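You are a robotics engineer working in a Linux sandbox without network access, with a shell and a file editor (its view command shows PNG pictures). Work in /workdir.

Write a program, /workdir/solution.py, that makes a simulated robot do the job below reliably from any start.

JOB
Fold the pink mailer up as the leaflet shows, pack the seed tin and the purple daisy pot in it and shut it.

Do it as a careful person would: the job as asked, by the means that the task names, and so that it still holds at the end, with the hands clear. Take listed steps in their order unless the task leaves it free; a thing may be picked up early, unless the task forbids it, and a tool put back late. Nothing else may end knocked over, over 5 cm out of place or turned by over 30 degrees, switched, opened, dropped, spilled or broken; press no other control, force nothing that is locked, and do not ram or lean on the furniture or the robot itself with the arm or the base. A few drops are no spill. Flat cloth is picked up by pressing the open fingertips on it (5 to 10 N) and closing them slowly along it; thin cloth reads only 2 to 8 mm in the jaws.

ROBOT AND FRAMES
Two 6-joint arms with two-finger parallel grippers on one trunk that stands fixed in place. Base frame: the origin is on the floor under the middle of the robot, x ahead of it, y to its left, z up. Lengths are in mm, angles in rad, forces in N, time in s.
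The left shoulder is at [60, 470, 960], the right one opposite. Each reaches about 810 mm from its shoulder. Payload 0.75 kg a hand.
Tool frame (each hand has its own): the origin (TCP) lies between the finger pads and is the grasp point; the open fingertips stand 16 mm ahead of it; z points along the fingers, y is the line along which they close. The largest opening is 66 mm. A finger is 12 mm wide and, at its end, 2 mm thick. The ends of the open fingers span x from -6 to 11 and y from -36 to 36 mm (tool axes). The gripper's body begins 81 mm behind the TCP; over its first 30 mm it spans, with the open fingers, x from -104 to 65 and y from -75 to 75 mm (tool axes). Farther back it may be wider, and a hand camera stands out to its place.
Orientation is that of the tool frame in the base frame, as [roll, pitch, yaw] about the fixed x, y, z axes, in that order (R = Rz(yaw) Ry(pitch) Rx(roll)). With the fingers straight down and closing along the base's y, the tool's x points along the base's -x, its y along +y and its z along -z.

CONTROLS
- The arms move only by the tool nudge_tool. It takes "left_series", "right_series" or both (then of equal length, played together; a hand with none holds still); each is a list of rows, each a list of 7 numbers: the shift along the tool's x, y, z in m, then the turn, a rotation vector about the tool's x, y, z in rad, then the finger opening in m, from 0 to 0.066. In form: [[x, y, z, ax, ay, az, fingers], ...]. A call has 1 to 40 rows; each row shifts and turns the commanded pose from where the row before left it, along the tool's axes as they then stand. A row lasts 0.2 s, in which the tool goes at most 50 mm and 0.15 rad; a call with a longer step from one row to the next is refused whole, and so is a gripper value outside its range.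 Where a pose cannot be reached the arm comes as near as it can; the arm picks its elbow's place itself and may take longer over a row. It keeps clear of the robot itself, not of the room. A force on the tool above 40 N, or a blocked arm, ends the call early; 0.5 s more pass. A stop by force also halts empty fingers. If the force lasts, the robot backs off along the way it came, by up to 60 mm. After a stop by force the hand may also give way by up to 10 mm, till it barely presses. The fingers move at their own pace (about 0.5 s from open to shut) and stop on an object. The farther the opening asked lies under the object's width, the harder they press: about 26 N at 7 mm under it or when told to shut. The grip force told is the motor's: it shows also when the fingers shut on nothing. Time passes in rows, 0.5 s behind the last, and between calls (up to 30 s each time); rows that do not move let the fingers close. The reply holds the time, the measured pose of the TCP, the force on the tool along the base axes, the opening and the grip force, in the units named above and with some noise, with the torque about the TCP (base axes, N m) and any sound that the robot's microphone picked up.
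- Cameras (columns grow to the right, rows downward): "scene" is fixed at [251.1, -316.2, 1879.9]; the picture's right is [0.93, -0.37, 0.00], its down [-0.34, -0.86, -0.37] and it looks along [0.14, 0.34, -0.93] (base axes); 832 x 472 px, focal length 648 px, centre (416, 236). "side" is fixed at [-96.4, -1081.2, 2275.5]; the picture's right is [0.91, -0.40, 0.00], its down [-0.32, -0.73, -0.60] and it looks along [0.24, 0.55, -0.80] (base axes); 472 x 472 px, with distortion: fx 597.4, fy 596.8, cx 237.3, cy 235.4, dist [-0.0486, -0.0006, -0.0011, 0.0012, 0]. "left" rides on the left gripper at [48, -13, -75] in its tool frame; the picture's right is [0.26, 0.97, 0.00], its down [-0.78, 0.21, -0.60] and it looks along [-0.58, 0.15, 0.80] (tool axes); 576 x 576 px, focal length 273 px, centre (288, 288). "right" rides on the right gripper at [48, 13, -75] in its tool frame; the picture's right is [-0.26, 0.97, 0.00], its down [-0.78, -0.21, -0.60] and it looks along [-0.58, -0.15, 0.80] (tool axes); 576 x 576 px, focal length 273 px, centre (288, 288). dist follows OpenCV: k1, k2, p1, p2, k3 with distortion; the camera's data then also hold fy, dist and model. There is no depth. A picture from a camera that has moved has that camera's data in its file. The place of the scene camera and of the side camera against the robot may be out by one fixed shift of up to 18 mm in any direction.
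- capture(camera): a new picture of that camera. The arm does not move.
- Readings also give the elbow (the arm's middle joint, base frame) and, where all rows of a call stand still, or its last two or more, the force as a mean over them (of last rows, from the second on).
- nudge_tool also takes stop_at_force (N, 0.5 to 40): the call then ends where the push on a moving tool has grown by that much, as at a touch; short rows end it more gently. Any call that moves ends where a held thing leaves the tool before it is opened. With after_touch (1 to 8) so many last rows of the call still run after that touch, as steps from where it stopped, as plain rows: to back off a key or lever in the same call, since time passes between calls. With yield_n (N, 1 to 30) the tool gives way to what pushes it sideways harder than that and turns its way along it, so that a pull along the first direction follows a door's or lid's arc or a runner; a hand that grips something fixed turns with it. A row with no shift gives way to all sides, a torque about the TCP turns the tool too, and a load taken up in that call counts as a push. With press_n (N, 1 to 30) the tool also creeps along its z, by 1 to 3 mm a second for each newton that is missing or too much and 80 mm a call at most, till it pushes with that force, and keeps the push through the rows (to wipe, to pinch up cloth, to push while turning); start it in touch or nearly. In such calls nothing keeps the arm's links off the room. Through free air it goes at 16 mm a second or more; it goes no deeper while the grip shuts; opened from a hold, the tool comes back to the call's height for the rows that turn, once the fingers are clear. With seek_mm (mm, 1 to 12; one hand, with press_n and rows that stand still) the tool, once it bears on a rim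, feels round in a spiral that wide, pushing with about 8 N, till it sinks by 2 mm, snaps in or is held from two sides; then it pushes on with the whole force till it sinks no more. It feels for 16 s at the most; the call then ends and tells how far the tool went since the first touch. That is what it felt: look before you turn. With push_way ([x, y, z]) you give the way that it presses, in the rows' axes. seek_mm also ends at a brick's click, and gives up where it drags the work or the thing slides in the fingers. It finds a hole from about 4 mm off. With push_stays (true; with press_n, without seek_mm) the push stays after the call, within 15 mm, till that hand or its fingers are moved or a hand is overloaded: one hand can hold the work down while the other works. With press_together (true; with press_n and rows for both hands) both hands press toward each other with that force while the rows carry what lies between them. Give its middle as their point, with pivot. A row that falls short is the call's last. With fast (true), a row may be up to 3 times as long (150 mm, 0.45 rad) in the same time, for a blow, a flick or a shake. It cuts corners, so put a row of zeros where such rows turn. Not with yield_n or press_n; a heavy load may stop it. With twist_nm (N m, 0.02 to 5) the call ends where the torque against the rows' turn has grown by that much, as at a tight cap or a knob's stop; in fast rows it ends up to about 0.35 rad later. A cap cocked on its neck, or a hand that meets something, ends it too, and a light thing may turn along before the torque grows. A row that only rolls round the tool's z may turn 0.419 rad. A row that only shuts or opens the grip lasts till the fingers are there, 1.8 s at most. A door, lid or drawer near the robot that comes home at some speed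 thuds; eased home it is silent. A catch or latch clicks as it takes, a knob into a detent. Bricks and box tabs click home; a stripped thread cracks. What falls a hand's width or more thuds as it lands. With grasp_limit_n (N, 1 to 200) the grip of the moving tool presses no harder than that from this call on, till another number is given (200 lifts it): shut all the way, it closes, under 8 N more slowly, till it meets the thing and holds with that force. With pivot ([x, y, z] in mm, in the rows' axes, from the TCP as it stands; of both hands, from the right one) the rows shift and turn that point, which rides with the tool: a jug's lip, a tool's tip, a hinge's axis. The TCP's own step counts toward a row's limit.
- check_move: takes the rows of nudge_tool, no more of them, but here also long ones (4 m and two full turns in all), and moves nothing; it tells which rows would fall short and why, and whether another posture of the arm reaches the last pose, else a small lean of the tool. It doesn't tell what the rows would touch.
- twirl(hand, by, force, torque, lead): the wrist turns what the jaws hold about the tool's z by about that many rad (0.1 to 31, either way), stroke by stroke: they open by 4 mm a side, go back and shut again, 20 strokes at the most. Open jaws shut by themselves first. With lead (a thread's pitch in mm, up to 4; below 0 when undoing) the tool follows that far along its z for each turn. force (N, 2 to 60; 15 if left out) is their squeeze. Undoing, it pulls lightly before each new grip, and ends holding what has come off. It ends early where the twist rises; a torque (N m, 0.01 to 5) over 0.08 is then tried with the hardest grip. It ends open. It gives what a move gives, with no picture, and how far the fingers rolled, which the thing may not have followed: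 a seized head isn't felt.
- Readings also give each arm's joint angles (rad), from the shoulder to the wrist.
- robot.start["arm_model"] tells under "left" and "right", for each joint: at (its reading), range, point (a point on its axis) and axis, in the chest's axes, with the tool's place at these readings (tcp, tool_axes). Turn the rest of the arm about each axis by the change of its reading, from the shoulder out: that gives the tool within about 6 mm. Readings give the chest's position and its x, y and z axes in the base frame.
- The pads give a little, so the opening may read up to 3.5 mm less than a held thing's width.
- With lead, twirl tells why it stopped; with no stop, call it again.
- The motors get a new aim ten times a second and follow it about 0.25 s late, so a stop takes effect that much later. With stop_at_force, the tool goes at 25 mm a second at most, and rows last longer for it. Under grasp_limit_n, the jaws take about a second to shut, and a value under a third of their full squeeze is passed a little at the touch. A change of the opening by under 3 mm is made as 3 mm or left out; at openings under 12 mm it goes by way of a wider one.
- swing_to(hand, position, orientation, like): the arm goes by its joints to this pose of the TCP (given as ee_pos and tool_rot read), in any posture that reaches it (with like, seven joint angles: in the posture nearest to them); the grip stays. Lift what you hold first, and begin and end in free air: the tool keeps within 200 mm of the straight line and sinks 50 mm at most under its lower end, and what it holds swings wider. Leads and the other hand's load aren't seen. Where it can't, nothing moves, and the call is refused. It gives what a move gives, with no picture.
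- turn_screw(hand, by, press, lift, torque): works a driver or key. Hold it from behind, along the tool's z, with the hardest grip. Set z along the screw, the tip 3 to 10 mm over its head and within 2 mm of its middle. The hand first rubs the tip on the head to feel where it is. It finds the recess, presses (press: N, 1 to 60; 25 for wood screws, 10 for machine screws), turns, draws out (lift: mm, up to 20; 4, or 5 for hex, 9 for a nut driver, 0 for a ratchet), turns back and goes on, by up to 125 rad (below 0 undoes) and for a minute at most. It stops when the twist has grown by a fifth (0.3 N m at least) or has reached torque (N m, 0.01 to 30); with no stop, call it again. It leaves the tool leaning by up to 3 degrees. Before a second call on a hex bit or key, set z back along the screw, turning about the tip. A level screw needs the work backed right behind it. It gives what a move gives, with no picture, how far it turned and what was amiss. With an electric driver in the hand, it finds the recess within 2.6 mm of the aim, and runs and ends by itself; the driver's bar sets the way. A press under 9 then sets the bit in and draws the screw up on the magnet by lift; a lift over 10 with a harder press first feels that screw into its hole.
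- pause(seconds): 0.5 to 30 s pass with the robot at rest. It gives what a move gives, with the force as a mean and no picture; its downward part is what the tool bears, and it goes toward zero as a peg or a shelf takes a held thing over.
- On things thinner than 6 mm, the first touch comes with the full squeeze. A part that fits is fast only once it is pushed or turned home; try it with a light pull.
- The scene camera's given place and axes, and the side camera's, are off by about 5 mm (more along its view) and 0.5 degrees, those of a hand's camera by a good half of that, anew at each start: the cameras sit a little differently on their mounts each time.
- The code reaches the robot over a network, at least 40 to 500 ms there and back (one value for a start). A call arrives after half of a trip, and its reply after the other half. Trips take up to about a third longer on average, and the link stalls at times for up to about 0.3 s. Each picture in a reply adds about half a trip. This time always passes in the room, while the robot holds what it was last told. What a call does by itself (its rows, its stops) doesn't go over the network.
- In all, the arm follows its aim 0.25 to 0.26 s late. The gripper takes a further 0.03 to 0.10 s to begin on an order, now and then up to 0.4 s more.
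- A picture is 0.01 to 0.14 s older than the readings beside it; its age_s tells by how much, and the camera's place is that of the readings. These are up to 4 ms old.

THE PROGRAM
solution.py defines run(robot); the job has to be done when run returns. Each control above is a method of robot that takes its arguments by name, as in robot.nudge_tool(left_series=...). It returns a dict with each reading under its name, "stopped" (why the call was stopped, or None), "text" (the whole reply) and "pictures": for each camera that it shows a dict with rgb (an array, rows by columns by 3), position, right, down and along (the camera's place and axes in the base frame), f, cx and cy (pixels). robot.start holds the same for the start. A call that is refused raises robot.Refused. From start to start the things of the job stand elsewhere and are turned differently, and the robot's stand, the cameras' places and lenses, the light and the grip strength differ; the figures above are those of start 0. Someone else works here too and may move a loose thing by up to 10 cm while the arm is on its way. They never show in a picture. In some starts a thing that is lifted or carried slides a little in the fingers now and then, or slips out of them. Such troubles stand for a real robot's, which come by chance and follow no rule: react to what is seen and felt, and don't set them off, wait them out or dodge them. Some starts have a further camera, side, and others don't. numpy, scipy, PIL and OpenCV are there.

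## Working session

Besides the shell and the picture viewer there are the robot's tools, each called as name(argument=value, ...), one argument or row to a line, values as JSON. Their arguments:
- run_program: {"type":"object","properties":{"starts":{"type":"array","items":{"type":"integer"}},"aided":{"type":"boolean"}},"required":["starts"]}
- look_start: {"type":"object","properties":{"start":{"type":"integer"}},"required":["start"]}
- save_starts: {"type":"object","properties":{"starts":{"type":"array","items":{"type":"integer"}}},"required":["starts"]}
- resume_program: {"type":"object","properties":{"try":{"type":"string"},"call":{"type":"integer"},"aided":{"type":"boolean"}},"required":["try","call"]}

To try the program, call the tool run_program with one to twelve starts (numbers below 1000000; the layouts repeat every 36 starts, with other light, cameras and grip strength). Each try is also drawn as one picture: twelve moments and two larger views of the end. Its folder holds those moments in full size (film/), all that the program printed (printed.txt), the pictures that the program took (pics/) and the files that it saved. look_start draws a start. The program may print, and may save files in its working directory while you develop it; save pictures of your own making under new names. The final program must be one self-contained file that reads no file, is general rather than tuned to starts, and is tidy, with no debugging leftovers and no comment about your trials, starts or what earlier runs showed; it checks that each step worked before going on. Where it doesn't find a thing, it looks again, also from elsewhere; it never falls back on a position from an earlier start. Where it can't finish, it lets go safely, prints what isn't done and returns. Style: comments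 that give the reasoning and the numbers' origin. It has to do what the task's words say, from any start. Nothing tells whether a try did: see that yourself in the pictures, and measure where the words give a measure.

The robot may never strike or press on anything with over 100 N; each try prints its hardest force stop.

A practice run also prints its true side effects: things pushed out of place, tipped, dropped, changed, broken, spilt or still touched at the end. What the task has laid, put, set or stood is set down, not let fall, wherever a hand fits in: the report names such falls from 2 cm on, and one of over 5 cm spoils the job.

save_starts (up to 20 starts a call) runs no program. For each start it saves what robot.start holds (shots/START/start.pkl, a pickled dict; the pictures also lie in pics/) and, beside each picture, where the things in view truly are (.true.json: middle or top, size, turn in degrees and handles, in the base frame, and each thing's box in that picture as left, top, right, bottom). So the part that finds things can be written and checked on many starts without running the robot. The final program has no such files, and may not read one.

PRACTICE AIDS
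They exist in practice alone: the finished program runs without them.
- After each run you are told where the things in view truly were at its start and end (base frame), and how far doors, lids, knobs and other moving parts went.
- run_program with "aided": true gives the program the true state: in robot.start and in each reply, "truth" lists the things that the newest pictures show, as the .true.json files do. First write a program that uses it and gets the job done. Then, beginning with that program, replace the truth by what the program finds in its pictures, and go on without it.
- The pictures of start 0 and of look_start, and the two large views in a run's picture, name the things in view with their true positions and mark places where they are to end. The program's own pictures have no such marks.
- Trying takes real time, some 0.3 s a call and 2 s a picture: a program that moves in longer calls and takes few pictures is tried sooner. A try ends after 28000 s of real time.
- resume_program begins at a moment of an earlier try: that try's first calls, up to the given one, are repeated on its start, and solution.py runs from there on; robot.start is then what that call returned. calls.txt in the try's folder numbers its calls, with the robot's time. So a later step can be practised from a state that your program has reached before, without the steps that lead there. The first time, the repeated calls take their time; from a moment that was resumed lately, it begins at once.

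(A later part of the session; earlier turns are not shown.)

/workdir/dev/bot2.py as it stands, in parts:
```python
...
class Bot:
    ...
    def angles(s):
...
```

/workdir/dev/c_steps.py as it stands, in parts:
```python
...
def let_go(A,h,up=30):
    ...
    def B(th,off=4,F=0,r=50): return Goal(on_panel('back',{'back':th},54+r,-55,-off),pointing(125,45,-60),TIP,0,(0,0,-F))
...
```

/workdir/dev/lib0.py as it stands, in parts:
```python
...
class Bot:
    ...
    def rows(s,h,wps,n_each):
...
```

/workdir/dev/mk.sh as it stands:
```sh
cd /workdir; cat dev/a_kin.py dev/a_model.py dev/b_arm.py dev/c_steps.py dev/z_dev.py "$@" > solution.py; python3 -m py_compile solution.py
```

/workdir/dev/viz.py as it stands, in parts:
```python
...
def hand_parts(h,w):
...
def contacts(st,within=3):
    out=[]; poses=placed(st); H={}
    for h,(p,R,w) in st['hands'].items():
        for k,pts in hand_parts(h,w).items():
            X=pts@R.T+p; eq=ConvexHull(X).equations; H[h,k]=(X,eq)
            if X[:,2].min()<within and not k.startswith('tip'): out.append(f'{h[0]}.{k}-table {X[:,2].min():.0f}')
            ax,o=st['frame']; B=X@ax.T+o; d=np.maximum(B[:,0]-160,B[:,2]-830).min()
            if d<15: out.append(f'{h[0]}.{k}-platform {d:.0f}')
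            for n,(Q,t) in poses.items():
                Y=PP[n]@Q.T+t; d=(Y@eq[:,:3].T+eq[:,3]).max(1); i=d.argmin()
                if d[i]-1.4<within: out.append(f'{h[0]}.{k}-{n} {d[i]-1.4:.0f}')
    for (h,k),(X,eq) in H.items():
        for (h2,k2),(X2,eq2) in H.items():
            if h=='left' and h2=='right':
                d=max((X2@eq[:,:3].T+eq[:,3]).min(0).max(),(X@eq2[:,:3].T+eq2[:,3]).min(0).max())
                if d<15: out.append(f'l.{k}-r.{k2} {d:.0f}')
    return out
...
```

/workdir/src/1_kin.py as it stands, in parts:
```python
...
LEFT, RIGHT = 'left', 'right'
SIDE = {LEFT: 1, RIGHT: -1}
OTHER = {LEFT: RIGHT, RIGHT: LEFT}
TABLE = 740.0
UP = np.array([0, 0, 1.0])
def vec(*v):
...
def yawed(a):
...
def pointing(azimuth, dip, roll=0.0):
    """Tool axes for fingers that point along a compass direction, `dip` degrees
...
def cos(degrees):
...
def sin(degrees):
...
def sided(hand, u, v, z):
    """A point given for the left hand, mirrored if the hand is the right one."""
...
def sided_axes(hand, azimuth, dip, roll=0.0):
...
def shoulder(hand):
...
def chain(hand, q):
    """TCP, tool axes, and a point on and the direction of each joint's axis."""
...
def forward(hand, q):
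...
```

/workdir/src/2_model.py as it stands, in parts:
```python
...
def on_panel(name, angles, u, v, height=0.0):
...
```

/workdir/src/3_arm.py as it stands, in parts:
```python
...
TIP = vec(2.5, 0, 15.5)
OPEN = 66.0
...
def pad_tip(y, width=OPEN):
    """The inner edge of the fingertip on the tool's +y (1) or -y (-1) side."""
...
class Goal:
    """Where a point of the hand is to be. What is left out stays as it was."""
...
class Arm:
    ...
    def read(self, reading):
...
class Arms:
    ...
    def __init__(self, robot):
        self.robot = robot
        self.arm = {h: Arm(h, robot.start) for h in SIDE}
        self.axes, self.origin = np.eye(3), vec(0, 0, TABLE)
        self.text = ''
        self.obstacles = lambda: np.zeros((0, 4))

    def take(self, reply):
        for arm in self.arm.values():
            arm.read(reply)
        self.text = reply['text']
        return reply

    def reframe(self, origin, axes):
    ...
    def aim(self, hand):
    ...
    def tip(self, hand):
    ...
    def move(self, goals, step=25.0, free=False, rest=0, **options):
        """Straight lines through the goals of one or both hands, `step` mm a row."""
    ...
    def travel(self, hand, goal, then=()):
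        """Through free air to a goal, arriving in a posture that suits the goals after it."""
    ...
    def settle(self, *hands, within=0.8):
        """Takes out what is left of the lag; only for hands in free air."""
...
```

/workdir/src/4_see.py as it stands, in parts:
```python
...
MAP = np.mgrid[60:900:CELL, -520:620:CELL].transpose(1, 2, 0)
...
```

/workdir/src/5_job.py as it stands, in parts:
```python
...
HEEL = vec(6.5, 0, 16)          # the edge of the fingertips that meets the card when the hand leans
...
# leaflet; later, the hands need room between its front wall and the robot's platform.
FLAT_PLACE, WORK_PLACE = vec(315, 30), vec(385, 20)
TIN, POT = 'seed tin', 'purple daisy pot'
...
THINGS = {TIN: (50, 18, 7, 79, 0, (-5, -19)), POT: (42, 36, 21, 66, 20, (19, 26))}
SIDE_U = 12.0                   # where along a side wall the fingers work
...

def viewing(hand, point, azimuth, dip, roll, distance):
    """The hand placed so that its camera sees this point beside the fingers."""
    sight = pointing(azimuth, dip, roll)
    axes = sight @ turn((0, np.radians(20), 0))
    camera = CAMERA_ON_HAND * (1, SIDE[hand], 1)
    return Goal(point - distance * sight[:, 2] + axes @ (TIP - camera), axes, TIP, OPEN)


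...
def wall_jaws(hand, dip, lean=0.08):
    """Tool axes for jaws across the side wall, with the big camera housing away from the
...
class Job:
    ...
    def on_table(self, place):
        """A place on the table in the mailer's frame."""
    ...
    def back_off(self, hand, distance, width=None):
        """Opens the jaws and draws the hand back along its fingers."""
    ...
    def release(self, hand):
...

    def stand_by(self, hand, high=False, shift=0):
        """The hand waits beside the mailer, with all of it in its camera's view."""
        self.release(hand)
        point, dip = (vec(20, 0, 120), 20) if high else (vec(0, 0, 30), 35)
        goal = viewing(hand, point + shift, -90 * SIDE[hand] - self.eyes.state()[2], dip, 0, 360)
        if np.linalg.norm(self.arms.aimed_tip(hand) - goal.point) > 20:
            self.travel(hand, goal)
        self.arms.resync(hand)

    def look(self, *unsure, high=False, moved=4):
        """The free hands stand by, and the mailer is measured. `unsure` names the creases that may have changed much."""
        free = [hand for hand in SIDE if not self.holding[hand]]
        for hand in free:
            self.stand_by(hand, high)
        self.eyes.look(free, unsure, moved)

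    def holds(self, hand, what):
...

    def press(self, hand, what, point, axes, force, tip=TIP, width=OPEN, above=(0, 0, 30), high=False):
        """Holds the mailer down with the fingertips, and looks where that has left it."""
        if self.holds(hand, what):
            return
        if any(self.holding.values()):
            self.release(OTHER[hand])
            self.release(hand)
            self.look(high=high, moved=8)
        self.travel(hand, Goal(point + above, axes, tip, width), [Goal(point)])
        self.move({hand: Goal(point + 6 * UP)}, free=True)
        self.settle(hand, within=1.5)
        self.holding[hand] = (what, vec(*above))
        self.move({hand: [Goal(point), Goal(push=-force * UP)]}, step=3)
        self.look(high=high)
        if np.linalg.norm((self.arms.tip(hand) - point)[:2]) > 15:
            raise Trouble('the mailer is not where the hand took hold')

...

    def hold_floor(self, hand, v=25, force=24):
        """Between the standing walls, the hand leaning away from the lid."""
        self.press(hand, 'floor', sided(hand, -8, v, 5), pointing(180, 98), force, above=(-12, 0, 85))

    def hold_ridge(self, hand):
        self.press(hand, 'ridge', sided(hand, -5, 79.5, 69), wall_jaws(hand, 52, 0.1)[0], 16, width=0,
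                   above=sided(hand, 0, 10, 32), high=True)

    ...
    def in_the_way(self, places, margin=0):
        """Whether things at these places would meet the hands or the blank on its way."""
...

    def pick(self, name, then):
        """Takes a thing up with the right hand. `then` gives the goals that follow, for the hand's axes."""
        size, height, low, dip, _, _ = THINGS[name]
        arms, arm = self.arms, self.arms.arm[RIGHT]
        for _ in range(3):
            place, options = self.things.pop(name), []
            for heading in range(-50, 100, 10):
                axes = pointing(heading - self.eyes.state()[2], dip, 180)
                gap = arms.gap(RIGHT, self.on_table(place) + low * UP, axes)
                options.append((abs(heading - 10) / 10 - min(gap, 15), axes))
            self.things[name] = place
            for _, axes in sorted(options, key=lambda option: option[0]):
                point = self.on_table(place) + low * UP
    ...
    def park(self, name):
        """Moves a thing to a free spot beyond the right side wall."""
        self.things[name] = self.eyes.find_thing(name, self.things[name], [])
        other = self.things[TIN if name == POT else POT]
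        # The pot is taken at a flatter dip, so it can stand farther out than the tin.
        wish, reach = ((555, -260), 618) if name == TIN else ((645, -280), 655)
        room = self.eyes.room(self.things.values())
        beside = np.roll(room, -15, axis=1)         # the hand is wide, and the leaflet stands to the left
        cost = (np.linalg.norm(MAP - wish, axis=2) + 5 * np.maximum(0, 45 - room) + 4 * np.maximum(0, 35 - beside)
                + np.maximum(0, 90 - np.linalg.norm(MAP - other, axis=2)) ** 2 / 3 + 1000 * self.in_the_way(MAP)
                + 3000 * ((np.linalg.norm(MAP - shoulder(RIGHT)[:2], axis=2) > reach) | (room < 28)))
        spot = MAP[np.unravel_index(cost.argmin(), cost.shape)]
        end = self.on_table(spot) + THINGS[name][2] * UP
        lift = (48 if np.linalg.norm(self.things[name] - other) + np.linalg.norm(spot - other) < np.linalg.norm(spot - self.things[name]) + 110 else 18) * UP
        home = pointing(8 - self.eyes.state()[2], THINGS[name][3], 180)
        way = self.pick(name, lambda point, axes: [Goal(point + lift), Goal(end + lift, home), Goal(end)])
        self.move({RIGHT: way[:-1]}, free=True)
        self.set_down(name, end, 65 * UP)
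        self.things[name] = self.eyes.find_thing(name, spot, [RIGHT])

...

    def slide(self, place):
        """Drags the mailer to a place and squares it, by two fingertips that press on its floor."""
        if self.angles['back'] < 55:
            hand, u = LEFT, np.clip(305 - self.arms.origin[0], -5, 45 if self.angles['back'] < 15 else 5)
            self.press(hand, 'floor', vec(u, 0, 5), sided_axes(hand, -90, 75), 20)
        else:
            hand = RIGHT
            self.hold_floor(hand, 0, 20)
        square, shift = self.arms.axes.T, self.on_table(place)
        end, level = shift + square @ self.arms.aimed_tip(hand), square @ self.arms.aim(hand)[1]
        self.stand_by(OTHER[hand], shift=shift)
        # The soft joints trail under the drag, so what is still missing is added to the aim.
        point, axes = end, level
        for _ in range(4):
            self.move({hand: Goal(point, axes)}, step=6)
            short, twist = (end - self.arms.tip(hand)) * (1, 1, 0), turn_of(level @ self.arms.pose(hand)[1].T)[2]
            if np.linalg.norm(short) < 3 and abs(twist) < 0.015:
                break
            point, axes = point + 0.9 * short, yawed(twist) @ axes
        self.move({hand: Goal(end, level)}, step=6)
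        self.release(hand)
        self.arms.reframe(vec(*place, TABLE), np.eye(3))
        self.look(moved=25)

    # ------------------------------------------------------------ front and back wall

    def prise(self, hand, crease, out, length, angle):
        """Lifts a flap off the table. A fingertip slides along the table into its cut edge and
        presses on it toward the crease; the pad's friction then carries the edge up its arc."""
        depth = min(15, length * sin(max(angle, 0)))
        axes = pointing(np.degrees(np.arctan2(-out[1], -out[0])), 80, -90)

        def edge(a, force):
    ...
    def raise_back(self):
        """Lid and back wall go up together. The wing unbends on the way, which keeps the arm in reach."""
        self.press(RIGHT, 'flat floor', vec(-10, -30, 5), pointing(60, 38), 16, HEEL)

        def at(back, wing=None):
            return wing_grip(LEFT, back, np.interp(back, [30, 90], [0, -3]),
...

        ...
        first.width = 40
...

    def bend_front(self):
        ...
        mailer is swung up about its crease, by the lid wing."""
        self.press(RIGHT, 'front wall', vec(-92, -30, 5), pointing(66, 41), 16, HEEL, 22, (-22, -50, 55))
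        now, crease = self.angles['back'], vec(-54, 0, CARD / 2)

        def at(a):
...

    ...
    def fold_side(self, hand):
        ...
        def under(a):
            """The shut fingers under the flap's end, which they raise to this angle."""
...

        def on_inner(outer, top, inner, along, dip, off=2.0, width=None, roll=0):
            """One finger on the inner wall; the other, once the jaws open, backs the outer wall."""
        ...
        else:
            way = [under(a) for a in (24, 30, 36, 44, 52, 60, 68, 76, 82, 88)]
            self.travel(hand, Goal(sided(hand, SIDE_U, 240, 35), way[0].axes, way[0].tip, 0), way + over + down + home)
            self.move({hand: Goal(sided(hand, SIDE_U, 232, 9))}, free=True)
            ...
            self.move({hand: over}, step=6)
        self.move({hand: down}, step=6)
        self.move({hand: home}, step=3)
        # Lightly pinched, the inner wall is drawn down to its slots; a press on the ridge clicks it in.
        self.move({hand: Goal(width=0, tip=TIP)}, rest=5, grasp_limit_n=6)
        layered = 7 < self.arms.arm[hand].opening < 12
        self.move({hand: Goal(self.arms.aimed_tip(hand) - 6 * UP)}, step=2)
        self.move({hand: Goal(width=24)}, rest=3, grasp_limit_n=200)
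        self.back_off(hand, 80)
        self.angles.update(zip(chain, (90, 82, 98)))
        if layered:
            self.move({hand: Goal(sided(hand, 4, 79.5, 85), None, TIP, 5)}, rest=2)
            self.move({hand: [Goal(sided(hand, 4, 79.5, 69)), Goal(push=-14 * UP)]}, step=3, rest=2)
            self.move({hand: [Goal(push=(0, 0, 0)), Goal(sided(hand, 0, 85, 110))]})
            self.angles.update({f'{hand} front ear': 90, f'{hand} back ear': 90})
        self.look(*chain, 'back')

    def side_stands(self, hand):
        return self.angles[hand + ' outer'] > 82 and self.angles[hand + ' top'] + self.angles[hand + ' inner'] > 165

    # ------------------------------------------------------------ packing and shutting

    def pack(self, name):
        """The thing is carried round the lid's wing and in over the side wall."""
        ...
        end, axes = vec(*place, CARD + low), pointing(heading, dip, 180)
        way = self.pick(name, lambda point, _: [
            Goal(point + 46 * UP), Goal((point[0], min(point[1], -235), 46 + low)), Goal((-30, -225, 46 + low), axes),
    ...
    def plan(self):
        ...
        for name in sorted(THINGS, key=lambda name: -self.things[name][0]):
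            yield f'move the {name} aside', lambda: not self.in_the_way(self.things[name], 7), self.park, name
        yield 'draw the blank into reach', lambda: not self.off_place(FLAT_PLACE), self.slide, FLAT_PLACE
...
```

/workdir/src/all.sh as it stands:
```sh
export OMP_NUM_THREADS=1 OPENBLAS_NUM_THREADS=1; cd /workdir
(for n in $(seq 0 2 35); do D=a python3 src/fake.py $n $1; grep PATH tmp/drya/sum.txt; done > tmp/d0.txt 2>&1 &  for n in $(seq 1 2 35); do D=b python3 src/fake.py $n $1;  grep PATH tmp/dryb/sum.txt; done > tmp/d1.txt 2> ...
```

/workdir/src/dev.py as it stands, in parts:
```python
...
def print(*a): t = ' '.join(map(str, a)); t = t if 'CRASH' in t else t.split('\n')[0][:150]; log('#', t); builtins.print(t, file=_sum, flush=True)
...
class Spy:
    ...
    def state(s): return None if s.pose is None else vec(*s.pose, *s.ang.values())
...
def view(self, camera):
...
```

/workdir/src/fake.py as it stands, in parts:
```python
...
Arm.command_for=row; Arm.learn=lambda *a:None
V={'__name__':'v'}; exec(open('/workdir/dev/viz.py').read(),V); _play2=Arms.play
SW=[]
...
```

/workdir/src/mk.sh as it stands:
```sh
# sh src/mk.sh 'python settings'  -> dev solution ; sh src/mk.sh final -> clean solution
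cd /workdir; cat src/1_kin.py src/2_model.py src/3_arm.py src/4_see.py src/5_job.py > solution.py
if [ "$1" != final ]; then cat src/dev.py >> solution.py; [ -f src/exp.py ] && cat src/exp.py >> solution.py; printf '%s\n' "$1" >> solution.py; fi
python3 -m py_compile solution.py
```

```bash
cd /workdir; python3 - <<'E'
import re
p='src/5_job.py'; s=open(p).read()
def rep(a,b):
    global s
    assert s.count(a)==1,(s.count(a),a)
    s=s.replace(a,b)
rep('''    def press(self, hand, what, point, axes, force, tip=TIP, width=OPEN, above=(0, 0, 30), high=False):
        """Holds the mailer down with the fingertips, and looks where that has left it."""
        if self.holds(hand, what):
            return
        if any(self.holding.values()):
            self.release(OTHER[hand])
            self.release(hand)
            self.look(high=high, moved=8)
        self.travel(hand, Goal(point + above, axes, tip, width), [Goal(point)])
        self.move({hand: Goal(point + 6 * UP)}, free=True)
        self.settle(hand, within=1.5)
        self.holding[hand] = (what, vec(*above))
        self.move({hand: [Goal(point), Goal(push=-force * UP)]}, step=3)
        self.look(high=high)
''','''    def let_go(self, *unsure, high=False):
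        if any(self.holding.values()):
            self.look(*unsure, high=high, moved=8, free=True)

    def bear_down(self, hand, what, point, axes, force, tip=TIP, width=OPEN, above=(0, 0, 30)):
        self.travel(hand, Goal(point + above, axes, tip, width), [Goal(point)])
        self.move({hand: Goal(point + 6 * UP)}, free=True)
        self.settle(hand, within=1.5)
        self.holding[hand] = (what, vec(*above))
        self.move({hand: [Goal(point), Goal(push=-force * UP)]}, step=3)

    def press(self, hand, what, point, *how, high=False):
        """Holds the mailer down with the fingertips, and looks where that has left it."""
        if self.holds(hand, what):
            return
        self.let_go(high=high)
        self.bear_down(hand, what, point, *how)
        self.look(high=high)
''')
rep('''    def look(self, *unsure, high=False, moved=4):
        """The free hands stand by, and the mailer is measured. `unsure` names the creases that may have changed much."""
        free = [hand for hand in SIDE if not self.holding[hand]]
        for hand in free:
            self.stand_by(hand, high)
        self.eyes.look(free, unsure, moved)
''','''    def look(self, *unsure, high=False, moved=4, free=False):
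        """The hands that hold nothing stand by (with `free`, both), and the mailer is measured. `unsure`
        names the creases that may have changed much, `moved` how far (mm) it may have shifted."""
        hands = [hand for hand in SIDE if free or not self.holding[hand]]
        for hand in hands:
            self.release(hand)
        for hand in hands:
            self.stand_by(hand, high)
        self.eyes.look(hands, unsure, moved)
''')
rep('''    def stand_by(self, hand, high=False, shift=0):
        """The hand waits beside the mailer, with all of it in its camera's view."""
        self.release(hand)
''','''    def stand_by(self, hand, high=False):
        """The hand waits beside the mailer, with all of it in its camera's view."""
''')
rep("viewing(hand, point + shift, ","viewing(hand, point, ")
rep('''    def hold_floor(self, hand, v=25, force=24):''','''    def hold_floor(self, hand):''')
rep("self.press(hand, 'floor', sided(hand, -8, v, 5), pointing(180, 98), force, above=(-12, 0, 85))","self.press(hand, 'floor', sided(hand, -8, 22, 5), pointing(180, 98), 24, TIP, 46, (-12, 0, 85))")
rep('''16, width=0,
                   above=sided(hand, 0, 10, 32), high=True)''','''16, TIP, 0,
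                   sided(hand, 0, 10, 32), high=True)''')
rep('''        if any(self.holding.values()):
            self.release(OTHER[hand])
            self.release(hand)
            self.look('front', moved=8)
''','''        self.let_go('front')
''')
rep('''        if any(self.holding.values()):
            for hand in SIDE:
                self.release(hand)
            self.look(moved=8)
''','''        self.let_go()
''')
a=s.index('    def slide(self, place):'); b=s.index('    # ------------------------------------------------------------ front and back wall')
s=s[:a]+'''    def slide(self, place):
        """Drags the mailer to a place and squares it, by the fingertips of both hands pressed on it:
        on its middle, clear of the platform, while it is flat, and later on the flat side walls."""
        self.let_go()
        u, v = (np.clip(310 - self.arms.origin[0], 25, 85), 58) if self.angles['back'] < 15 else (-10, 138)
        square, ends = self.arms.axes.T, {}
        for hand in SIDE:
            point = vec(u, 0, 5) + square @ sided(hand, 0, v, 0)
            self.bear_down(hand, 'slide', point, square @ sided_axes(hand, -90, 42), 14, HEEL, 0)
            ends[hand] = self.on_table(place) + square @ point
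        # The soft joints trail under the drag, so what is still missing is added to the aim.
        aims = dict(ends)
        for _ in range(4):
            self.move({hand: Goal(aims[hand]) for hand in SIDE}, step=8)
            short = {hand: (ends[hand] - self.arms.tip(hand)) * (1, 1, 0) for hand in SIDE}
            if max(abs((self.arms.axes @ miss) / (2, 5, 1)).max() for miss in short.values()) < 1:
                break
            aims = {hand: aims[hand] + 0.8 * short[hand] for hand in SIDE}
        self.move({hand: Goal(ends[hand] - short[hand]) for hand in SIDE}, step=8)
        for hand in SIDE:
            self.release(hand)
        self.arms.reframe(vec(*place, TABLE), np.eye(3))
        self.look(moved=25)

'''+s[b:]
rep("self.press(RIGHT, 'flat floor', vec(-10, -30, 5), pointing(60, 38), 16, HEEL)","self.press(RIGHT, 'flat floor', vec(4, -50, 5), pointing(76, 38), 18, HEEL, 24)")
a=s.index('        def on_inner(outer, top, inner, along, dip'); b=s.index('        else:\n            way = [under(a)')
s=s[:a]+'''        def on_inner(outer, top, inner, along, dip, off=2.0, clear=0, roll=0):
            """One finger on the inner wall; the other, once the jaws open, stands `clear` of the upright outer wall."""
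            axes, pad = wall_jaws(hand, dip)
            point = on_panel(chain[2], dict(zip(chain, (outer, top, inner))), SIDE_U, (155.1 + along) * s, -off)
            width = 0 if roll else (85.3 + clear - s * point[1]) / sin(dip) if outer > 85 else 45
            return Goal(point, axes @ yawed(-s * np.radians(roll)), pad_tip(pad, width), width)

        over = [on_inner(*x) for x in ((91, 15, 8, 13, 44, 4.5, 0, 70), (91, 35, 8, 13, 56, 4.5, 0, 45),
                                       (91, 55, 8, 13, 68, 3.5, 0, 20), (91, 70, 8, 14, 74, 3, 10), (91, 82, 10, 16, 76, 2.4, 12))]
        down = [on_inner(*x) for x in ((91, 80, 30, 21, 82, 2.4, 12), (91, 80, 50, 30, 88, 2, 9), (90, 84, 62, 40, 90, 2, 2), (90, 88, 66, 46, 90))]
        home = [on_inner(90, 90, inner, along, 90, 1.4) for inner, along in ((73, 49), (80, 52), (87, 55), (94, 58))]
        outer, top, inner = (self.angles[name] for name in chain)
        if top + inner > 40:
            way = [on_inner(a, top, inner + 3, 22, 70, 5, 16) for a in np.linspace(outer, 91, 4)] + over[-1:] * int(top + inner < 90)
            self.travel(hand, on_inner(outer, top, inner, 22, 70, 30, 16), way + down + home)
            self.settle(hand)
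            self.move({hand: way}, step=8)
'''+s[b:]
a=s.index('        self.move({hand: down}, step=6)'); b=s.index('    def side_stands')
s=s[:a]+'''        self.move({hand: down}, step=6)
        self.arms.clicks = 0
        self.move({hand: home}, step=2)
        for grip in (10, 14):
            if self.arms.clicks:
                break
            # Pinched, the inner wall is drawn down into its slots by the sliding fingers.
            self.move({hand: Goal(width=16, tip=TIP)}, rest=2)
            self.move({hand: Goal(sided(hand, SIDE_U, 80, 26))}, step=8)
            self.move({hand: Goal(width=0)}, rest=5, grasp_limit_n=grip)
            self.move({hand: Goal(sided(hand, SIDE_U, 80, 8))}, step=2)
            self.move({hand: Goal(self.arms.tip(hand))}, grasp_limit_n=200)
        self.move({hand: Goal(width=24, tip=TIP)}, rest=3)
        self.back_off(hand, 85)
        self.angles.update(zip(chain, (90, 82, 98)))
        self.move({hand: Goal(sided(hand, 4, 79.5, 85), None, TIP, 5)}, rest=2)
        self.move({hand: [Goal(sided(hand, 4, 79.5, 69)), Goal(push=-14 * UP)]}, step=3, rest=2)
        self.move({hand: [Goal(push=(0, 0, 0)), Goal(sided(hand, 0, 85, 110))]})
        self.angles.update({f'{hand} front ear': 90, f'{hand} back ear': 90})
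        self.look(*chain, 'back')

'''+s[b:]
rep('''        self.release(OTHER[hand])
        self.look('lid', 'tuck')''','''        self.look('lid', 'tuck', free=True)''')
open(p,'w').write(s)
p='src/3_arm.py'; s=open(p).read()
rep("        self.text = ''\n","        self.clicks = 0\n")
rep("        self.text = reply['text']\n","        self.clicks += reply['text'].count('click')\n")
open(p,'w').write(s)
p='dev/viz.py'; s=open(p).read()
rep("if d<15: out.append(f'{h[0]}.{k}-platform {d:.0f}')","if d<50: out.append(f'{h[0]}.{k}-platform {d-42:.0f}')")
open(p,'w').write(s)
E
sh src/mk.sh 'CHUNK=2'; python3 src/fake.py 21 p; grep PATH -B0 tmp/dry/sum.txt | cut -c1-200; sh src/all.sh | cut -c1-150
```

```text
21 dry 757 1159 ['ALL DONE'] [ 556. -192.] [ 611. -109.] 100
PATH 87 {'l.fing+1-table': 1}
--
PATH 139 {'r.rail-platform': -27, 'r.fing+1-platform': 0, 'r.body-platform': -10, 'r.cam-platform': -1}
PATH 140 {'r.fing+1-platform': 7, 'r.rail-platform': -27, 'r.body-platform': -3, 'r.cam-platform': 7}
PATH 141 {'r.rail-platform': -17, 'r.body-platform': 2}
PATH 144 {'r.rail-platform': -17, 'r.body-platform': 2}
PATH 145 {'r.rail-platform': -17, 'r.body-platform': 2}
PATH 146 {'r.rail-platform': -17, 'r.body-platform': 2}
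PATH 147 {'r.rail-platform': -17, 'r.body-platform': 2}
PATH 160 {'r.rail-platform': -25, 'r.body-platform': -5, 'r.fing+1-platform': 6, 'r.cam-platform': 5}
PATH 164 {'r.fing+1-platform': 0, 'r.rail-platform': -27, 'r.body-platform': -10, 'r.cam-platform': -1}
PATH 168 {'r.fing+1-platform': 0, 'r.rail-platform': -27, 'r.body-platform': -10, 'r.cam-platform': -1}
PATH 169 {'r.fing+1-platform': 0, 'r.rail-platform': -27, 'r.body-platform': -10, 'r.cam-platform': -1}
PATH 171 {'r.fing+1-platform': 0, 'r.rail-platform': -27, 'r.body-platform': -10, 'r.cam-platform': -1}
PATH 172 {'r.fing+1-platform': -20, 'r.rail-platform': -27, 'r.body-platform': -10, 'r.cam-platform': -1}
--
PATH 223 {'l.rail-platform': 5}
PATH 224 {'l.rail-platform': 4}
--
PATH 284 {'l.rail-platform': -10}
PATH 285 {'l.rail-platform': -10, 'l.body-platform': 5}
PATH 286 {'l.rail-platform': -4, 'l.body-platform': -1}
--
PATH 358 {'r.rail-platform': -10}
PATH 359 {'r.rail-platform': -10, 'r.body-platform': 5}
PATH 360 {'r.rail-platform': -4, 'r.body-platform': -1}
--
PATH 597 {'r.d405-platform': -4}
0 dry 774 1177 ['ALL DONE'] [ 552. -160.] [ 636. -160.] 84
2 dry 769 1176 ['ALL DONE'] [ 552. -256.] [ 644. -252.] 92
4 dry 773 1178 ['ALL DONE'] [ 552. -196.] [ 644. -196.] 92
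6 dry 769 1171 ['ALL DONE'] [ 556. -260.] [ 644. -280.] 90
8 dry 771 1175 ['ALL DONE'] [ 552. -220.] [ 644. -216.] 92
10 dry 768 1166 ['ALL DONE'] [ 552. -184.] [ 644. -184.] 92
12 dry 754 1151 ['ALL DONE'] [ 578. -105.] [ 644. -276.] 183
14 dry 770 1172 ['ALL DONE'] [ 552. -248.] [ 644. -252.] 92
16 dry 770 1173 ['ALL DONE'] [ 556. -260.] [ 644. -280.] 90
18 dry 769 1173 [, 'ALL DONE'] [ 556. -260.] [ 644. -308.] 100
20 dry 769 1170 ['ALL DONE'] [ 556. -260.] [ 644. -276.] 89
22 dry 768 1171 ['ALL DONE'] [ 556. -260.] [ 644. -280.] 90
24 dry 756 1153 ['ALL DONE'] [ 602. -224.] [ 676. -248.] 78
26 dry 773 1183 ['ALL DONE'] [ 556. -180.] [ 648. -184.] 92
28 dry 756 1147 ['ALL DONE'] [ 544. -232.] [ 577. -155.] 84
30 dry 773 1180 ['ALL DONE'] [ 552. -208.] [ 644. -216.] 92
32 dry 575 874 [, 'trying again to pack the seed tin: the seed tin is out of reach', 'trying again to pack the seed tin: the seed tin is out of reach'
34 dry 756 1149 ['ALL DONE'] [ 556. -256.] [ 553. -164.] 92
1 dry 760 1159 ['ALL DONE'] [ 590. -151.] [ 644. -228.] 94
3 dry 772 1172 [, 'ALL DONE'] [ 552. -164.] [ 636. -164.] 84
5 dry 758 1160 ['ALL DONE'] [ 561. -218.] [ 644. -280.] 104
7 dry 759 1161 ['ALL DONE'] [ 556. -260.] [ 637. -179.] 115
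9 dry 774 1173 ['ALL DONE'] [ 552. -228.] [ 644. -228.] 92
11 dry 772 1178 ['ALL DONE'] [ 552. -216.] [ 644. -212.] 92
13 dry 774 1182 ['ALL DONE'] [ 552. -112.] [ 628. -144.] 82
15 dry 770 1169 ['ALL DONE'] [ 556. -256.] [ 612. -188.] 88
17 dry 772 1166 ['ALL DONE'] [ 556. -260.] [ 644. -260.] 88
19 dry 773 1171 ['ALL DONE'] [ 572. -124.] [ 644. -188.] 96
21 dry 757 1159 ['ALL DONE'] [ 556. -192.] [ 611. -109.] 100
23 dry 771 1173 ['ALL DONE'] [ 552. -204.] [ 644. -204.] 92
25 dry 774 1178 [, 'ALL DONE'] [ 556. -164.] [ 640. -168.] 84
27 dry 760 1156 [, 'ALL DONE'] [ 552. -256.] [ 583. -173.] 89
29 dry 772 1181 ['ALL DONE'] [ 560. -244.] [ 652. -252.] 92
31 dry 771 1181 ['ALL DONE'] [ 556. -260.] [ 644. -272.] 89
33 dry 59 131 ['trying again to draw the blank into reach: the right arm cannot reach [423.2 138.2 790.5]', 'trying again to draw the blank into reach
35 dry 774 1184 ['ALL DONE'] [ 556. -260.] [ 644. -276.] 89
```

```bash
cd /workdir; cat runs/063_start7/sum.txt | cut -c1-220 | tail -22; grep -n "robot's body" -B6 runs/063_start7/out.txt | head -40 | cut -c1-420; python3 src/fake.py 33 | cut -c1-400;  python3 src/fake.py 32 | cut -c1-600; grep -n "THING\|trying" tmp/dry/out.txt | head -20 | cut -c1-150
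```

```text
c31 find the mailer [384  85  22]
   cal [ 0.4 -0.1  0.4 -1.3  0.1  0. ] [-0.8 -0.1 -0.2  1.9  2.2 -2.6] 11 err [-3.7  0.9 -0.2]
c34 find the seed tin [384  85  22]
c37 find the purple daisy pot [384  85  22]
c37 move the purple daisy pot aside [384  85  22]
c58 move the seed tin aside [384  85  22]
NOT DONE draw the blank into reach
33 dry 59 131 ['trying again to draw the blank into reach: the right arm cannot reach [423.2 138.2 790.5]', 'trying again to draw the blank into reach: the right arm cannot reach [423.2 138.2 790.5]', 'trying again to draw the blank into reach: the right arm cannot reach [423.2 138.2 790.5]', 'trying again to draw the blank into reach: the right arm cannot reach [423.2 138.2 790.5]'] [ 549. -132.]
32 dry 575 874 ['JUMP right 15 [0.8 0.9 0.7 0.8 1.6 0.5] [0.7 1.1 0.4 0.7 1.7 0.5]', 'trying again to pack the seed tin: the seed tin is out of reach', 'trying again to pack the seed tin: the seed tin is out of reach', 'trying again to pack the seed tin: the seed tin is out of reach'] [603. -82.] [ 644. -176.] 103
29:17 THING seed tin [603. -82.] [603.0, -82.0, 749.0]
32:17 THING purple daisy pot [ 406. -136.] [406.0, -136.0, 758.0]
37:17 THING purple daisy pot [ 406. -136.] [406.0, -136.0, 758.0]
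39:18 THING purple daisy pot [ 406. -136.] [406.0, -136.0, 758.0]
53:31 THING purple daisy pot [ 644. -176.] [406.0, -136.0, 758.0]
661:577 THING seed tin [603. -82.] [603.0, -82.0, 749.0]
662:# trying again to pack the seed tin: the seed tin is out of reach
664:577 THING seed tin [603. -82.] [603.0, -82.0, 749.0]
665:# trying again to pack the seed tin: the seed tin is out of reach
667:577 THING seed tin [603. -82.] [603.0, -82.0, 749.0]
668:# trying again to pack the seed tin: the seed tin is out of reach
670:577 THING seed tin [603. -82.] [603.0, -82.0, 749.0]
671:# trying again to pack the seed tin: the seed tin is out of reach
```

```bash
cd /workdir; grep -n "robot's body" -B4 runs/06[23]*/out.txt | cut -c1-330 | head -30; grep -n "body" runs/06[23]*/calls.txt runs/06[23]*/printed.txt | cut -c1-300 | head -5; grep -n "bend the front wall" -A8 runs/063_start21/out.txt runs/063_start16/out.txt | cut -c1-200
```

```text
runs/063_start16/out.txt-102-129 LOOK [312.   39.   -4.1] 
runs/063_start16/out.txt-103-130 press.travel |r [-11 -29 34] e[-1 1 -1] F[-2 -4 4]
runs/063_start16/out.txt-104-131 raise_back.press |r [-11 -31 12] e[-1 -1 1] F[-1 -4 4]
runs/063_start16/out.txt-105-133 raise_back.press~ |r [-10 -29 5] e[0 1 0] F[0 0 7]
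runs/063_start16/out.txt:106:#    >> 134 right hand out of reach, approached as far as the arm can: row 2 (row 2: the arm would meet the robot's body; short by 4.0 mm and 0.017 rad)
--
runs/063_start16/out.txt-121-right_width: 66.1
runs/063_start16/out.txt-122-right_gripper_force: 0.1
runs/063_start16/out.txt-123-right_joint angles: [1.168, 0.698, 0.0, 1.991, 0.319, -0.442, -0.223]
runs/063_start16/out.txt-124-right_elbow: [154.0, -251.0, 1151.9]
runs/063_start16/out.txt:125:right hand out of reach, approached as far as the arm can: row 2 (row 2: the arm would meet the robot's body; short by 4.0 mm and 0.017 rad)
--
runs/063_start16/out.txt-130-141 LOOK [312.   39.   -4.1] front=-0 back=0 lid=0 tuck=0 LO=0 LT=0 LI=-0 LFE=0 LBE=0 LW=36 RO=0 RT=0 RI=0 RFE=0 RBE=0 RW=0
runs/063_start16/out.txt-131-142 press.travel |r [-10 -29 37] e[0 1 2] F[-2 -4 3]
runs/063_start16/out.txt-132-143 raise_back.press |r [-11 -31 11] e[-1 -1 0] F[-2 -4 4]
runs/063_start16/out.txt-133-144 raise_back.press~ |r [-10 -28 5] e[0 2 0] F[-1 -3 10]
runs/063_start16/out.txt:134:#    >> 145 right hand out of reach, approached as far as the arm can: row 1 (row 1: the arm would meet the robot's body; short by 4.0 mm and 0.017 rad)
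--
runs/063_start16/out.txt-149-right_width: 66.1
runs/063_start16/out.txt-150-right_gripper_force: 0.2
runs/063_start16/out.txt-151-right_joint angles: [1.169, 0.7, 0.0, 1.983, 0.323, -0.438, -0.227]
runs/063_start16/out.txt-152-right_elbow: [153.2, -250.1, 1151.0]
runs/063_start16/out.txt:153:right hand out of reach, approached as far as the arm can: row 1 (row 1: the arm would meet the robot's body; short by 4.0 mm and 0.017 rad)
--
runs/063_start16/out.txt-157-146 recover.release |r [-12 -31 31] e[-1 -3 -4] F[2 5 -6]
runs/063_start16/out.txt-158-152 LOOK [312.   39.   -4.1] front=-0 back=0 lid=0 tuck=0 LO=0 LT=0 LI=-0 LFE=0 LBE=0 LW=36 RO=0 RT=0 RI=0 RFE=0 RBE=0 RW=0
runs/063_start16/out.txt-159-153 press.travel |r [-8 -29 35] e[2 1 0] F[-1 -3 3]
runs/063_start16/out.txt-160-154 raise_back.press |r [-9 -30 12] e[1 0 1] F[-2 -3 3]
runs/063_start16/out.txt:161:#    >> 155 right hand out of reach, approached as far as the arm can: row 4 (row 4: the arm would meet the robot's body; short by 4.0 mm and 0.017 rad)
--
runs/063_start21/out.txt:145:-- bend the front wall
runs/063_start21/out.txt-146-189 press.travel |r [-114 -83 59] e[0 -3 -1] F[0 2 3] w22.1
runs/063_start21/out.txt-147-190 bend_front.press |r [-92 -35 8] e[0 -5 -3] F[-3 -5 4] w22.1
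runs/063_start21/out.txt-148-192 bend_front.press~ |r [-92 -30 4] e[0 0 -1] F[-1 -2 10] w22.1
runs/063_start21/out.txt-149-193 bend_front.press |r [-91 -29 4] e[1 1 -1] F[-1 -2 17] w22.1
runs/063_start21/out.txt-150-196 LOOK [386.8  23.8  -0.2] 
runs/063_start21/out.txt-151-197 grip.travel |l [160 150 114] e[-2 -1 0] F[-8 2 1] w43.7
runs/063_start21/out.txt-152-198 bend_front.grip |l [151 104 83] e[-2 -2 -1] F[-9 4 3] w43.7
runs/063_start21/out.txt-153-199 grip.pinch |l [152 103 82] e[-1 -3 -1] F[2 1 0] w1.8 back=31
--
runs/063_start21/out.txt:169:# c218 bend the front wall [391  27   0] front=27
runs/063_start21/out.txt-170--- fold the back wall
runs/063_start21/out.txt-171-219 press.travel |r [-10 -141 32] e[0 1 -3] F[-4 -3 2]
runs/063_start21/out.txt-172-220 hold_side.press |r [-11 -141 11] e[-1 1 0] F[-4 -2 3]
runs/063_start21/out.txt-173-221 hold_side.press~ |r [-9 -143 4] e[1 -1 -1] F[-3 -2 11]
runs/063_start21/out.txt-174-222 hold_side.press |r [-7 -144 3] e[3 -2 -2] F[1 0 25]
runs/063_start21/out.txt-175-225 LOOK [391.   27.1   0. ] 
runs/063_start21/out.txt-176-226 grip.travel |l [162 151 126] e[-2 2 3] F[-9 1 1] w43.7
runs/063_start21/out.txt-177-227 overfold_back.grip |l [150 107 90] e[-1 0 -1] F[-8 4 3] w43.7
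--
runs/063_start16/out.txt:227:-- bend the front wall
runs/063_start16/out.txt-228-218 press.travel |r [-115 -80 61] e[-1 0 1] F[0 2 3] w22.5
runs/063_start16/out.txt-229-219 bend_front.press |r [-92 -30 12] e[0 0 1] F[-1 -5 3] w22.5
runs/063_start16/out.txt-230-220 bend_front.press~ |r [-92 -28 5] e[0 2 0] F[-2 -2 12] w22.5
runs/063_start16/out.txt-231-221 bend_front.press |r [-92 -27 5] e[0 3 0] F[0 0 17] w22.5
runs/063_start16/out.txt-232-224 LOOK [386.2  22.4  -0.4] 
runs/063_start16/out.txt-233-225 grip.travel |l [156 152 120] e[-1 1 1] F[-8 2 2] w43.7
runs/063_start16/out.txt-234-226 bend_front.grip |l [148 105 88] e[-2 -1 0] F[-7 3 2] w43.7
runs/063_start16/out.txt-235-227 grip.pinch |l [150 106 87] e[0 -1 -1] F[-9 3 1] w1.8 back=37
--
runs/063_start16/out.txt:251:# c246 bend the front wall [386  22  -1] front=29
runs/063_start16/out.txt-252--- fold the back wall
runs/063_start16/out.txt-253-247 press.travel |r [-10 -140 36] e[0 2 1] F[-2 -3 3]
runs/063_start16/out.txt-254-248 hold_side.press |r [-11 -141 10] e[-1 1 -1] F[-4 -1 3]
runs/063_start16/out.txt-255-251 hold_side.press~ |r [-9 -141 6] e[1 1 1] F[-2 0 13]
runs/063_start16/out.txt-256-252 hold_side.press |r [-8 -142 6] e[2 0 1] F[-2 -1 32]
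runs/063_start16/out.txt-257-255 LOOK [386.   22.4  -0.6] 
runs/063_start16/out.txt-258-256 grip.travel |l [162 148 125] e[-1 -1 1] F[-10 2 1] w43.7
runs/063_start16/out.txt-259-257 overfold_back.grip |l [151 103 91] e[0 -3 -1] F[-9 4 2] w43.7
```

```bash
cd /workdir; python3 - <<'E'
import sys; sys.argv=['x']
V={'__name__':'v'}; exec(open('dev/viz.py').read(),V); globals().update(V)
np.set_printoptions(precision=0,suppress=True,linewidth=200)
for r in ('063_start16','063_start21','062_start21'):
    T=pickle.load(open(f'runs/{r}/trace.pkl','rb')); import glob
    c=pickle.load(open(sorted(glob.glob(f'runs/{r}/c[0-9]*.pkl'))[-1],'rb')); rows=[]
    for st in T:
        for h in SIDE:
            q=st['q'][h]-c['arm'][h]['offset']; p,R=forward(h,q); best=None
            for k,pts in hand_parts(h,st['hands'][h][2]).items():
                X=pts@R.T+p; d=np.maximum(X[:,0]-160,X[:,2]-830); i=d.argmin()
                if best is None or d[i]<best[0]: best=(d[i],k,X[i])
            rows.append((round(best[0]),h,st['tag'],st['n'],best[1],best[2],p-200*R[:,2]))
    seen=set()
    for x in sorted(rows,key=lambda x:x[0]):
        key=(x[1],x[2].strip('~'))
        if key not in seen and x[0]<42 and len(seen)<9: seen.add(key); print(r,*x)
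p,R=forward('right',vec(1.168,0.698,1.991,0.319,-0.442,-0.223)); X=hand_parts('right',66)['rail']@R.T+p; print(X[X[:,0].argsort()[:3]],p-200*R[:,2])
E
cat start0/pics/000_side.json | head -c 300
```

```text
063_start16 3 right park.pick 64 d405 [ 163. -193.  822.] [ 250. -248.  957.]
063_start16 9 right press.travel 218 rail [ 168. -102.  839.] [ 204. -204.  946.]
063_start16 9 right bend_front.release 236 rail [ 167. -102.  839.] [ 204. -204.  946.]
063_start16 9 right bend_front~ 237 rail [ 167. -102.  839.] [ 204. -204.  946.]
063_start16 9 right bend_front.back_off 240 rail [ 167. -102.  839.] [ 204. -204.  946.]
063_start16 17 right fold_ear.travel 470 rail [ 177. -173.  808.] [ 208. -266.  896.]
063_start16 18 right raise_back.press 131 rail [178. -35. 802.] [ 205. -130.  888.]
063_start16 18 right recover.release 135 rail [178. -35. 826.] [ 205. -130.  912.]
063_start16 18 right grip.travel 172 rail [178. -35. 796.] [ 205. -130.  882.]
063_start21 19 right fold_ear.travel 397 rail [ 179. -140.  821.] [ 195. -241.  902.]
063_start21 21 right fold_ear 398 rail [ 181. -115.  806.] [ 198. -216.  888.]
063_start21 23 right press.travel 189 rail [183. -88. 850.] [ 212. -201.  948.]
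063_start21 23 right bend_front.release 208 rail [183. -88. 850.] [ 212. -201.  948.]
063_start21 23 right bend_front~ 209 rail [183. -88. 850.] [ 212. -201.  948.]
063_start21 23 right bend_front.back_off 212 rail [183. -88. 850.] [ 212. -201.  948.]
063_start21 35 left overfold_front 262 rail [195. -45. 855.] [250. -22. 972.]
063_start21 35 left fold_ear 323 rail [195. 205. 808.] [235. 301. 888.]
063_start21 36 right raise_back.press~ 139 body [ 175. -140.  866.] [ 225. -142.  884.]
062_start21 12 right hold_floor.press 160 d405 [172.  15. 841.] [286.  29. 966.]
062_start21 30 right slide~ 170 d405 [190.  14. 835.] [303.  28. 960.]
062_start21 37 left prise_front.prise 244 rail [197.  -8. 845.] [252. -28. 963.]
062_start21 39 left overfold_back.back_off 206 rail [199. 260. 831.] [225. 359. 913.]
062_start21 39 left overfold_back 207 rail [199. 260. 831.] [225. 359. 913.]
[[178. -34. 795.]
 [188. -18. 779.]
 [191. -10. 829.]] [ 205. -130.  881.]
{"position": [-96.4, -1081.2, 2275.5], "right": [0.9146, -0.4043, 0.0], "down": [-0.323, -0.7308, -0.6013], "along": [0.2431, 0.55, -0.799], "f": 597.4, "cx": 237.3, "cy": 235.4, "fy": 596.8, "dist": [-0.0486, -0.0006, -0.0011, 0.0012, 0], "model": "radial", "age_s": 0.1}
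```

View /workdir/start0/pics/000_side.png

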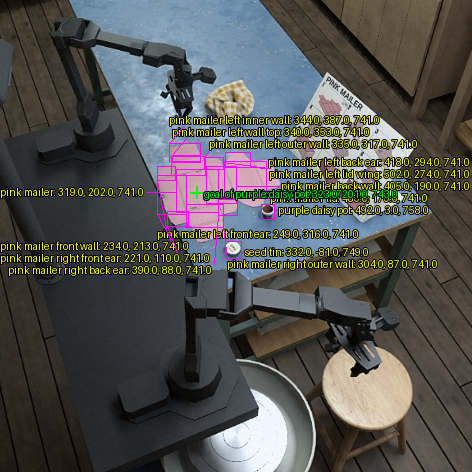

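```bash
cd /workdir; python3 - <<'E'
p='src/5_job.py'; s=open(p).read()
def rep(a,b):
    global s
    assert s.count(a)==1,(s.count(a),a)
    s=s.replace(a,b)
rep("vec(315, 30), vec(385, 20)","vec(315, 30), vec(388, 20)")
rep("vec(-92, -30, 5), pointing(66, 41), 16, HEEL, 22, (-22, -50, 55))","vec(-85, -30, 5), pointing(66, 41), 16, HEEL, 22, (-18, -50, 60))")
rep('''        u, v = (np.clip(310 - self.arms.origin[0], 25, 85), 58) if self.angles['back'] < 15 else (-10, 138)
        square, ends = self.arms.axes.T, {}
        for hand in SIDE:
            point = vec(u, 0, 5) + square @ sided(hand, 0, v, 0)
            self.bear_down(hand, 'slide', point, square @ sided_axes(hand, -90, 42), 14, HEEL, 0)
''','''        x, y = self.arms.origin[:2]
        flat = (vec(np.clip(310 - x, 25, 85), np.clip((place[1] - y) / 8, -18, 18), 5), 55, -78)
        middle, apart, azimuth = flat if self.angles['back'] < 15 else (vec(-10, 0, 5), 138, -90)
        square, ends = self.arms.axes.T, {}
        for hand in SIDE:
            point = middle + square @ sided(hand, 0, apart, 0)
            self.bear_down(hand, 'slide', point, square @ sided_axes(hand, azimuth, 40), 14, HEEL, 0)
''')
rep('''    def pick(self, name, then):
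        """Takes a thing up with the right hand. `then` gives the goals that follow, for the hand's axes."""
        size, height, low, dip, _, _ = THINGS[name]
        arms, arm = self.arms, self.arms.arm[RIGHT]
''','''    def spare_reach(self, name, places):
        """How much farther out the right hand could take this thing at the dip it is packed at."""
        return 588 + 216 * cos(THINGS[name][3]) - np.linalg.norm(places - shoulder(RIGHT)[:2], axis=-1)

    def parked(self, name):
        return not self.in_the_way(self.things[name], 7) and self.spare_reach(name, self.things[name]) > 0

    def pick(self, name, dip, then):
        """Takes a thing up with the right hand. `then` gives the goals that follow, for the hand's axes."""
        _, height, low = THINGS[name][:3]
        arms = self.arms
''')
rep('''        wish, reach = ((555, -260), 618) if name == TIN else ((645, -280), 655)''','''        wish = (555, -260) if name == TIN else (645, -280)''')
rep("((np.linalg.norm(MAP - shoulder(RIGHT)[:2], axis=2) > reach) | (room < 28))","((self.spare_reach(name, MAP) < 15) | (room < 28))")
rep('''THINGS[name][3], 180)
        way = self.pick(name, lambda''','''64, 180)
        way = self.pick(name, 64, lambda''')
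rep("way = self.pick(name, lambda point, _: [","way = self.pick(name, dip, lambda point, _: [")
rep("lambda: not self.in_the_way(self.things[name], 7), self.park, name","lambda: self.parked(name), self.park, name")
open(p,'w').write(s)
p='dev/viz.py'; s=open(p).read()
rep("if d<50: out.append(f'{h[0]}.{k}-platform {d-42:.0f}')","if d<40: out.append(f'{h[0]}.{k}-platform {d-(25 if B[np.maximum(B[:,0]-160,B[:,2]-830).argmin(),2]<825 else 5):.0f}')")
open(p,'w').write(s)
E
sh src/mk.sh 'CHUNK=2'; python3 src/fake.py 21 p; grep PATH -B0 tmp/dry/sum.txt | cut -c1-200; sh src/all.sh | grep -v "\['ALL DONE'\]" | cut -c1-250
```

```text
21 dry 757 1158 ['ALL DONE'] [ 556. -192.] [ 611. -109.] 100
PATH 87 {'l.fing+1-table': 1}
--
PATH 160 {'r.rail-platform': 6}
2 dry 63 167 [, 'JUMP right 33 [ 0.7  0.2  2.4 -2.1 -0.1 -1.2] [ 0.7  0.3  2.4 -1.6 -0.1 -1.8]', 'trying again to move the seed tin aside: the right arm cannot reach [ 189.7 -355.5   37.8] [ 0.5  0.4 
8 dry 61 163 [, 'trying again to move the seed tin aside: the right arm cannot reach [ 186.8 -353.2   37.8] [ 0.7  0.4  2.1 -3.2 -0.2  0. ]', 'JUMP right 36 [ 0.8  0.4  2.3 -1.6 -0.1 -1.8] [ 0.8  0.3 
14 dry 62 161 [, 'trying again to move the seed tin aside: the right arm cannot reach [ 375.6 -151.2   37.8] [ 0.6  0.5  2.1 -3.2 -0.2  0. ]', 'JUMP right 37 [ 0.8  0.4  2.3 -1.5 -0.1 -1.9] [ 0.8  0.3
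16 dry 61 170 ['trying again to move the seed tin aside: the right arm cannot reach [ 362.1 -249.8   37.8] [ 0.4  0.5  2.  -3.2 -0.2  0.1]', 'trying again to move the seed tin aside: the right arm can
18 dry 60 168 [, 'trying again to move the seed tin aside: the right arm cannot reach [ 345.7 -216.9   37.8] [ 0.4  0.5  1.9 -3.2 -0.2  0. ]', 'trying again to move the seed tin aside: the right arm c
22 dry 62 162 [, 'JUMP right 32 [ 0.8  0.2  2.4 -2.4 -0.2 -1. ] [ 0.8  0.2  2.4 -2.  -0.1 -1.3]', 'JUMP right 32 [ 0.8  0.2  2.4 -2.  -0.1 -1.3] [ 0.8  0.3  2.4 -1.6 -0.1 -1.8]', 'trying again to move
30 dry 63 171 [, 'trying again to move the seed tin aside: the right arm cannot reach [ 238.4 -342.9   37.8] [ 0.6  0.5  2.  -3.2 -0.2  0.1]', 'JUMP right 38 [ 0.7  0.4  2.4 -1.4 -0.2 -2.1] [ 0.7  0.3
32 dry 774 1179 [, 'ALL DONE'] [ 572. -172.] [ 656. -188.] 86
3 dry 772 1176 [, 'ALL DONE'] [ 556. -164.] [ 644. -164.] 88
7 dry 759 1166 [, 'ALL DONE'] [ 556. -260.] [ 637. -179.] 115
25 dry 774 1181 [, 'ALL DONE'] [ 556. -164.] [ 644. -164.] 88
27 dry 48 146 [, 'JUMP right 18 [ 0.8  0.2  2.4 -2.4 -0.2 -1. ] [ 0.8  0.2  2.4 -2.1 -0.1 -1.3]', 'JUMP right 18 [ 0.8  0.2  2.4 -2.1 -0.1 -1.3] [ 0.8  0.3  2.4 -1.6 -0.1 -1.8]', 'trying again to move
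29 dry 68 195 [, 'trying again to move the seed tin aside: the right arm cannot reach [ 318.9 -244.9   37.8] [ 0.5  0.5  2.  -3.1 -0.2  0. ]', 'JUMP right 38 [ 0.7  0.2  2.5 -1.5 -0.2 -2.1] [ 0.7  0.1
31 dry 63 176 ['trying again to move the seed tin aside: the right arm cannot reach [ 260.5 -357.7   37.8] [ 0.5  0.5  1.9 -3.2 -0.2  0.1]', 'trying again to move the seed tin aside: the right arm can
```

```bash
cd /workdir; python3 - <<'E'
p='src/5_job.py'; s=open(p).read()
def rep(a,b):
    global s
    assert s.count(a)==1,(s.count(a),a)
    s=s.replace(a,b)
rep('''        home = pointing(8 - self.eyes.state()[2], 64, 180)
        way = self.pick(name, 64, lambda''','''        dip = THINGS[name][3] - 14 * (self.spare_reach(name, self.things[name]) < 0)
        home = pointing(8 - self.eyes.state()[2], dip, 180)
        way = self.pick(name, dip, lambda''')
open(p,'w').write(s)
E
sh src/mk.sh 'CHUNK=2'; sh src/all.sh | grep -v "\['ALL DONE'\]" | cut -c1-250; sh src/mk.sh 'CHUNK=2; RESUME="063_start21/c454"'
```

```text
18 dry 769 1177 [, 'ALL DONE'] [ 556. -260.] [ 644. -308.] 100
32 dry 774 1179 [, 'ALL DONE'] [ 572. -172.] [ 656. -188.] 86
3 dry 772 1175 [, 'ALL DONE'] [ 556. -164.] [ 644. -164.] 88
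25 dry 774 1181 [, 'ALL DONE'] [ 556. -164.] [ 644. -164.] 88
27 dry 760 1159 [, 'ALL DONE'] [ 552. -256.] [ 583. -173.] 89
```

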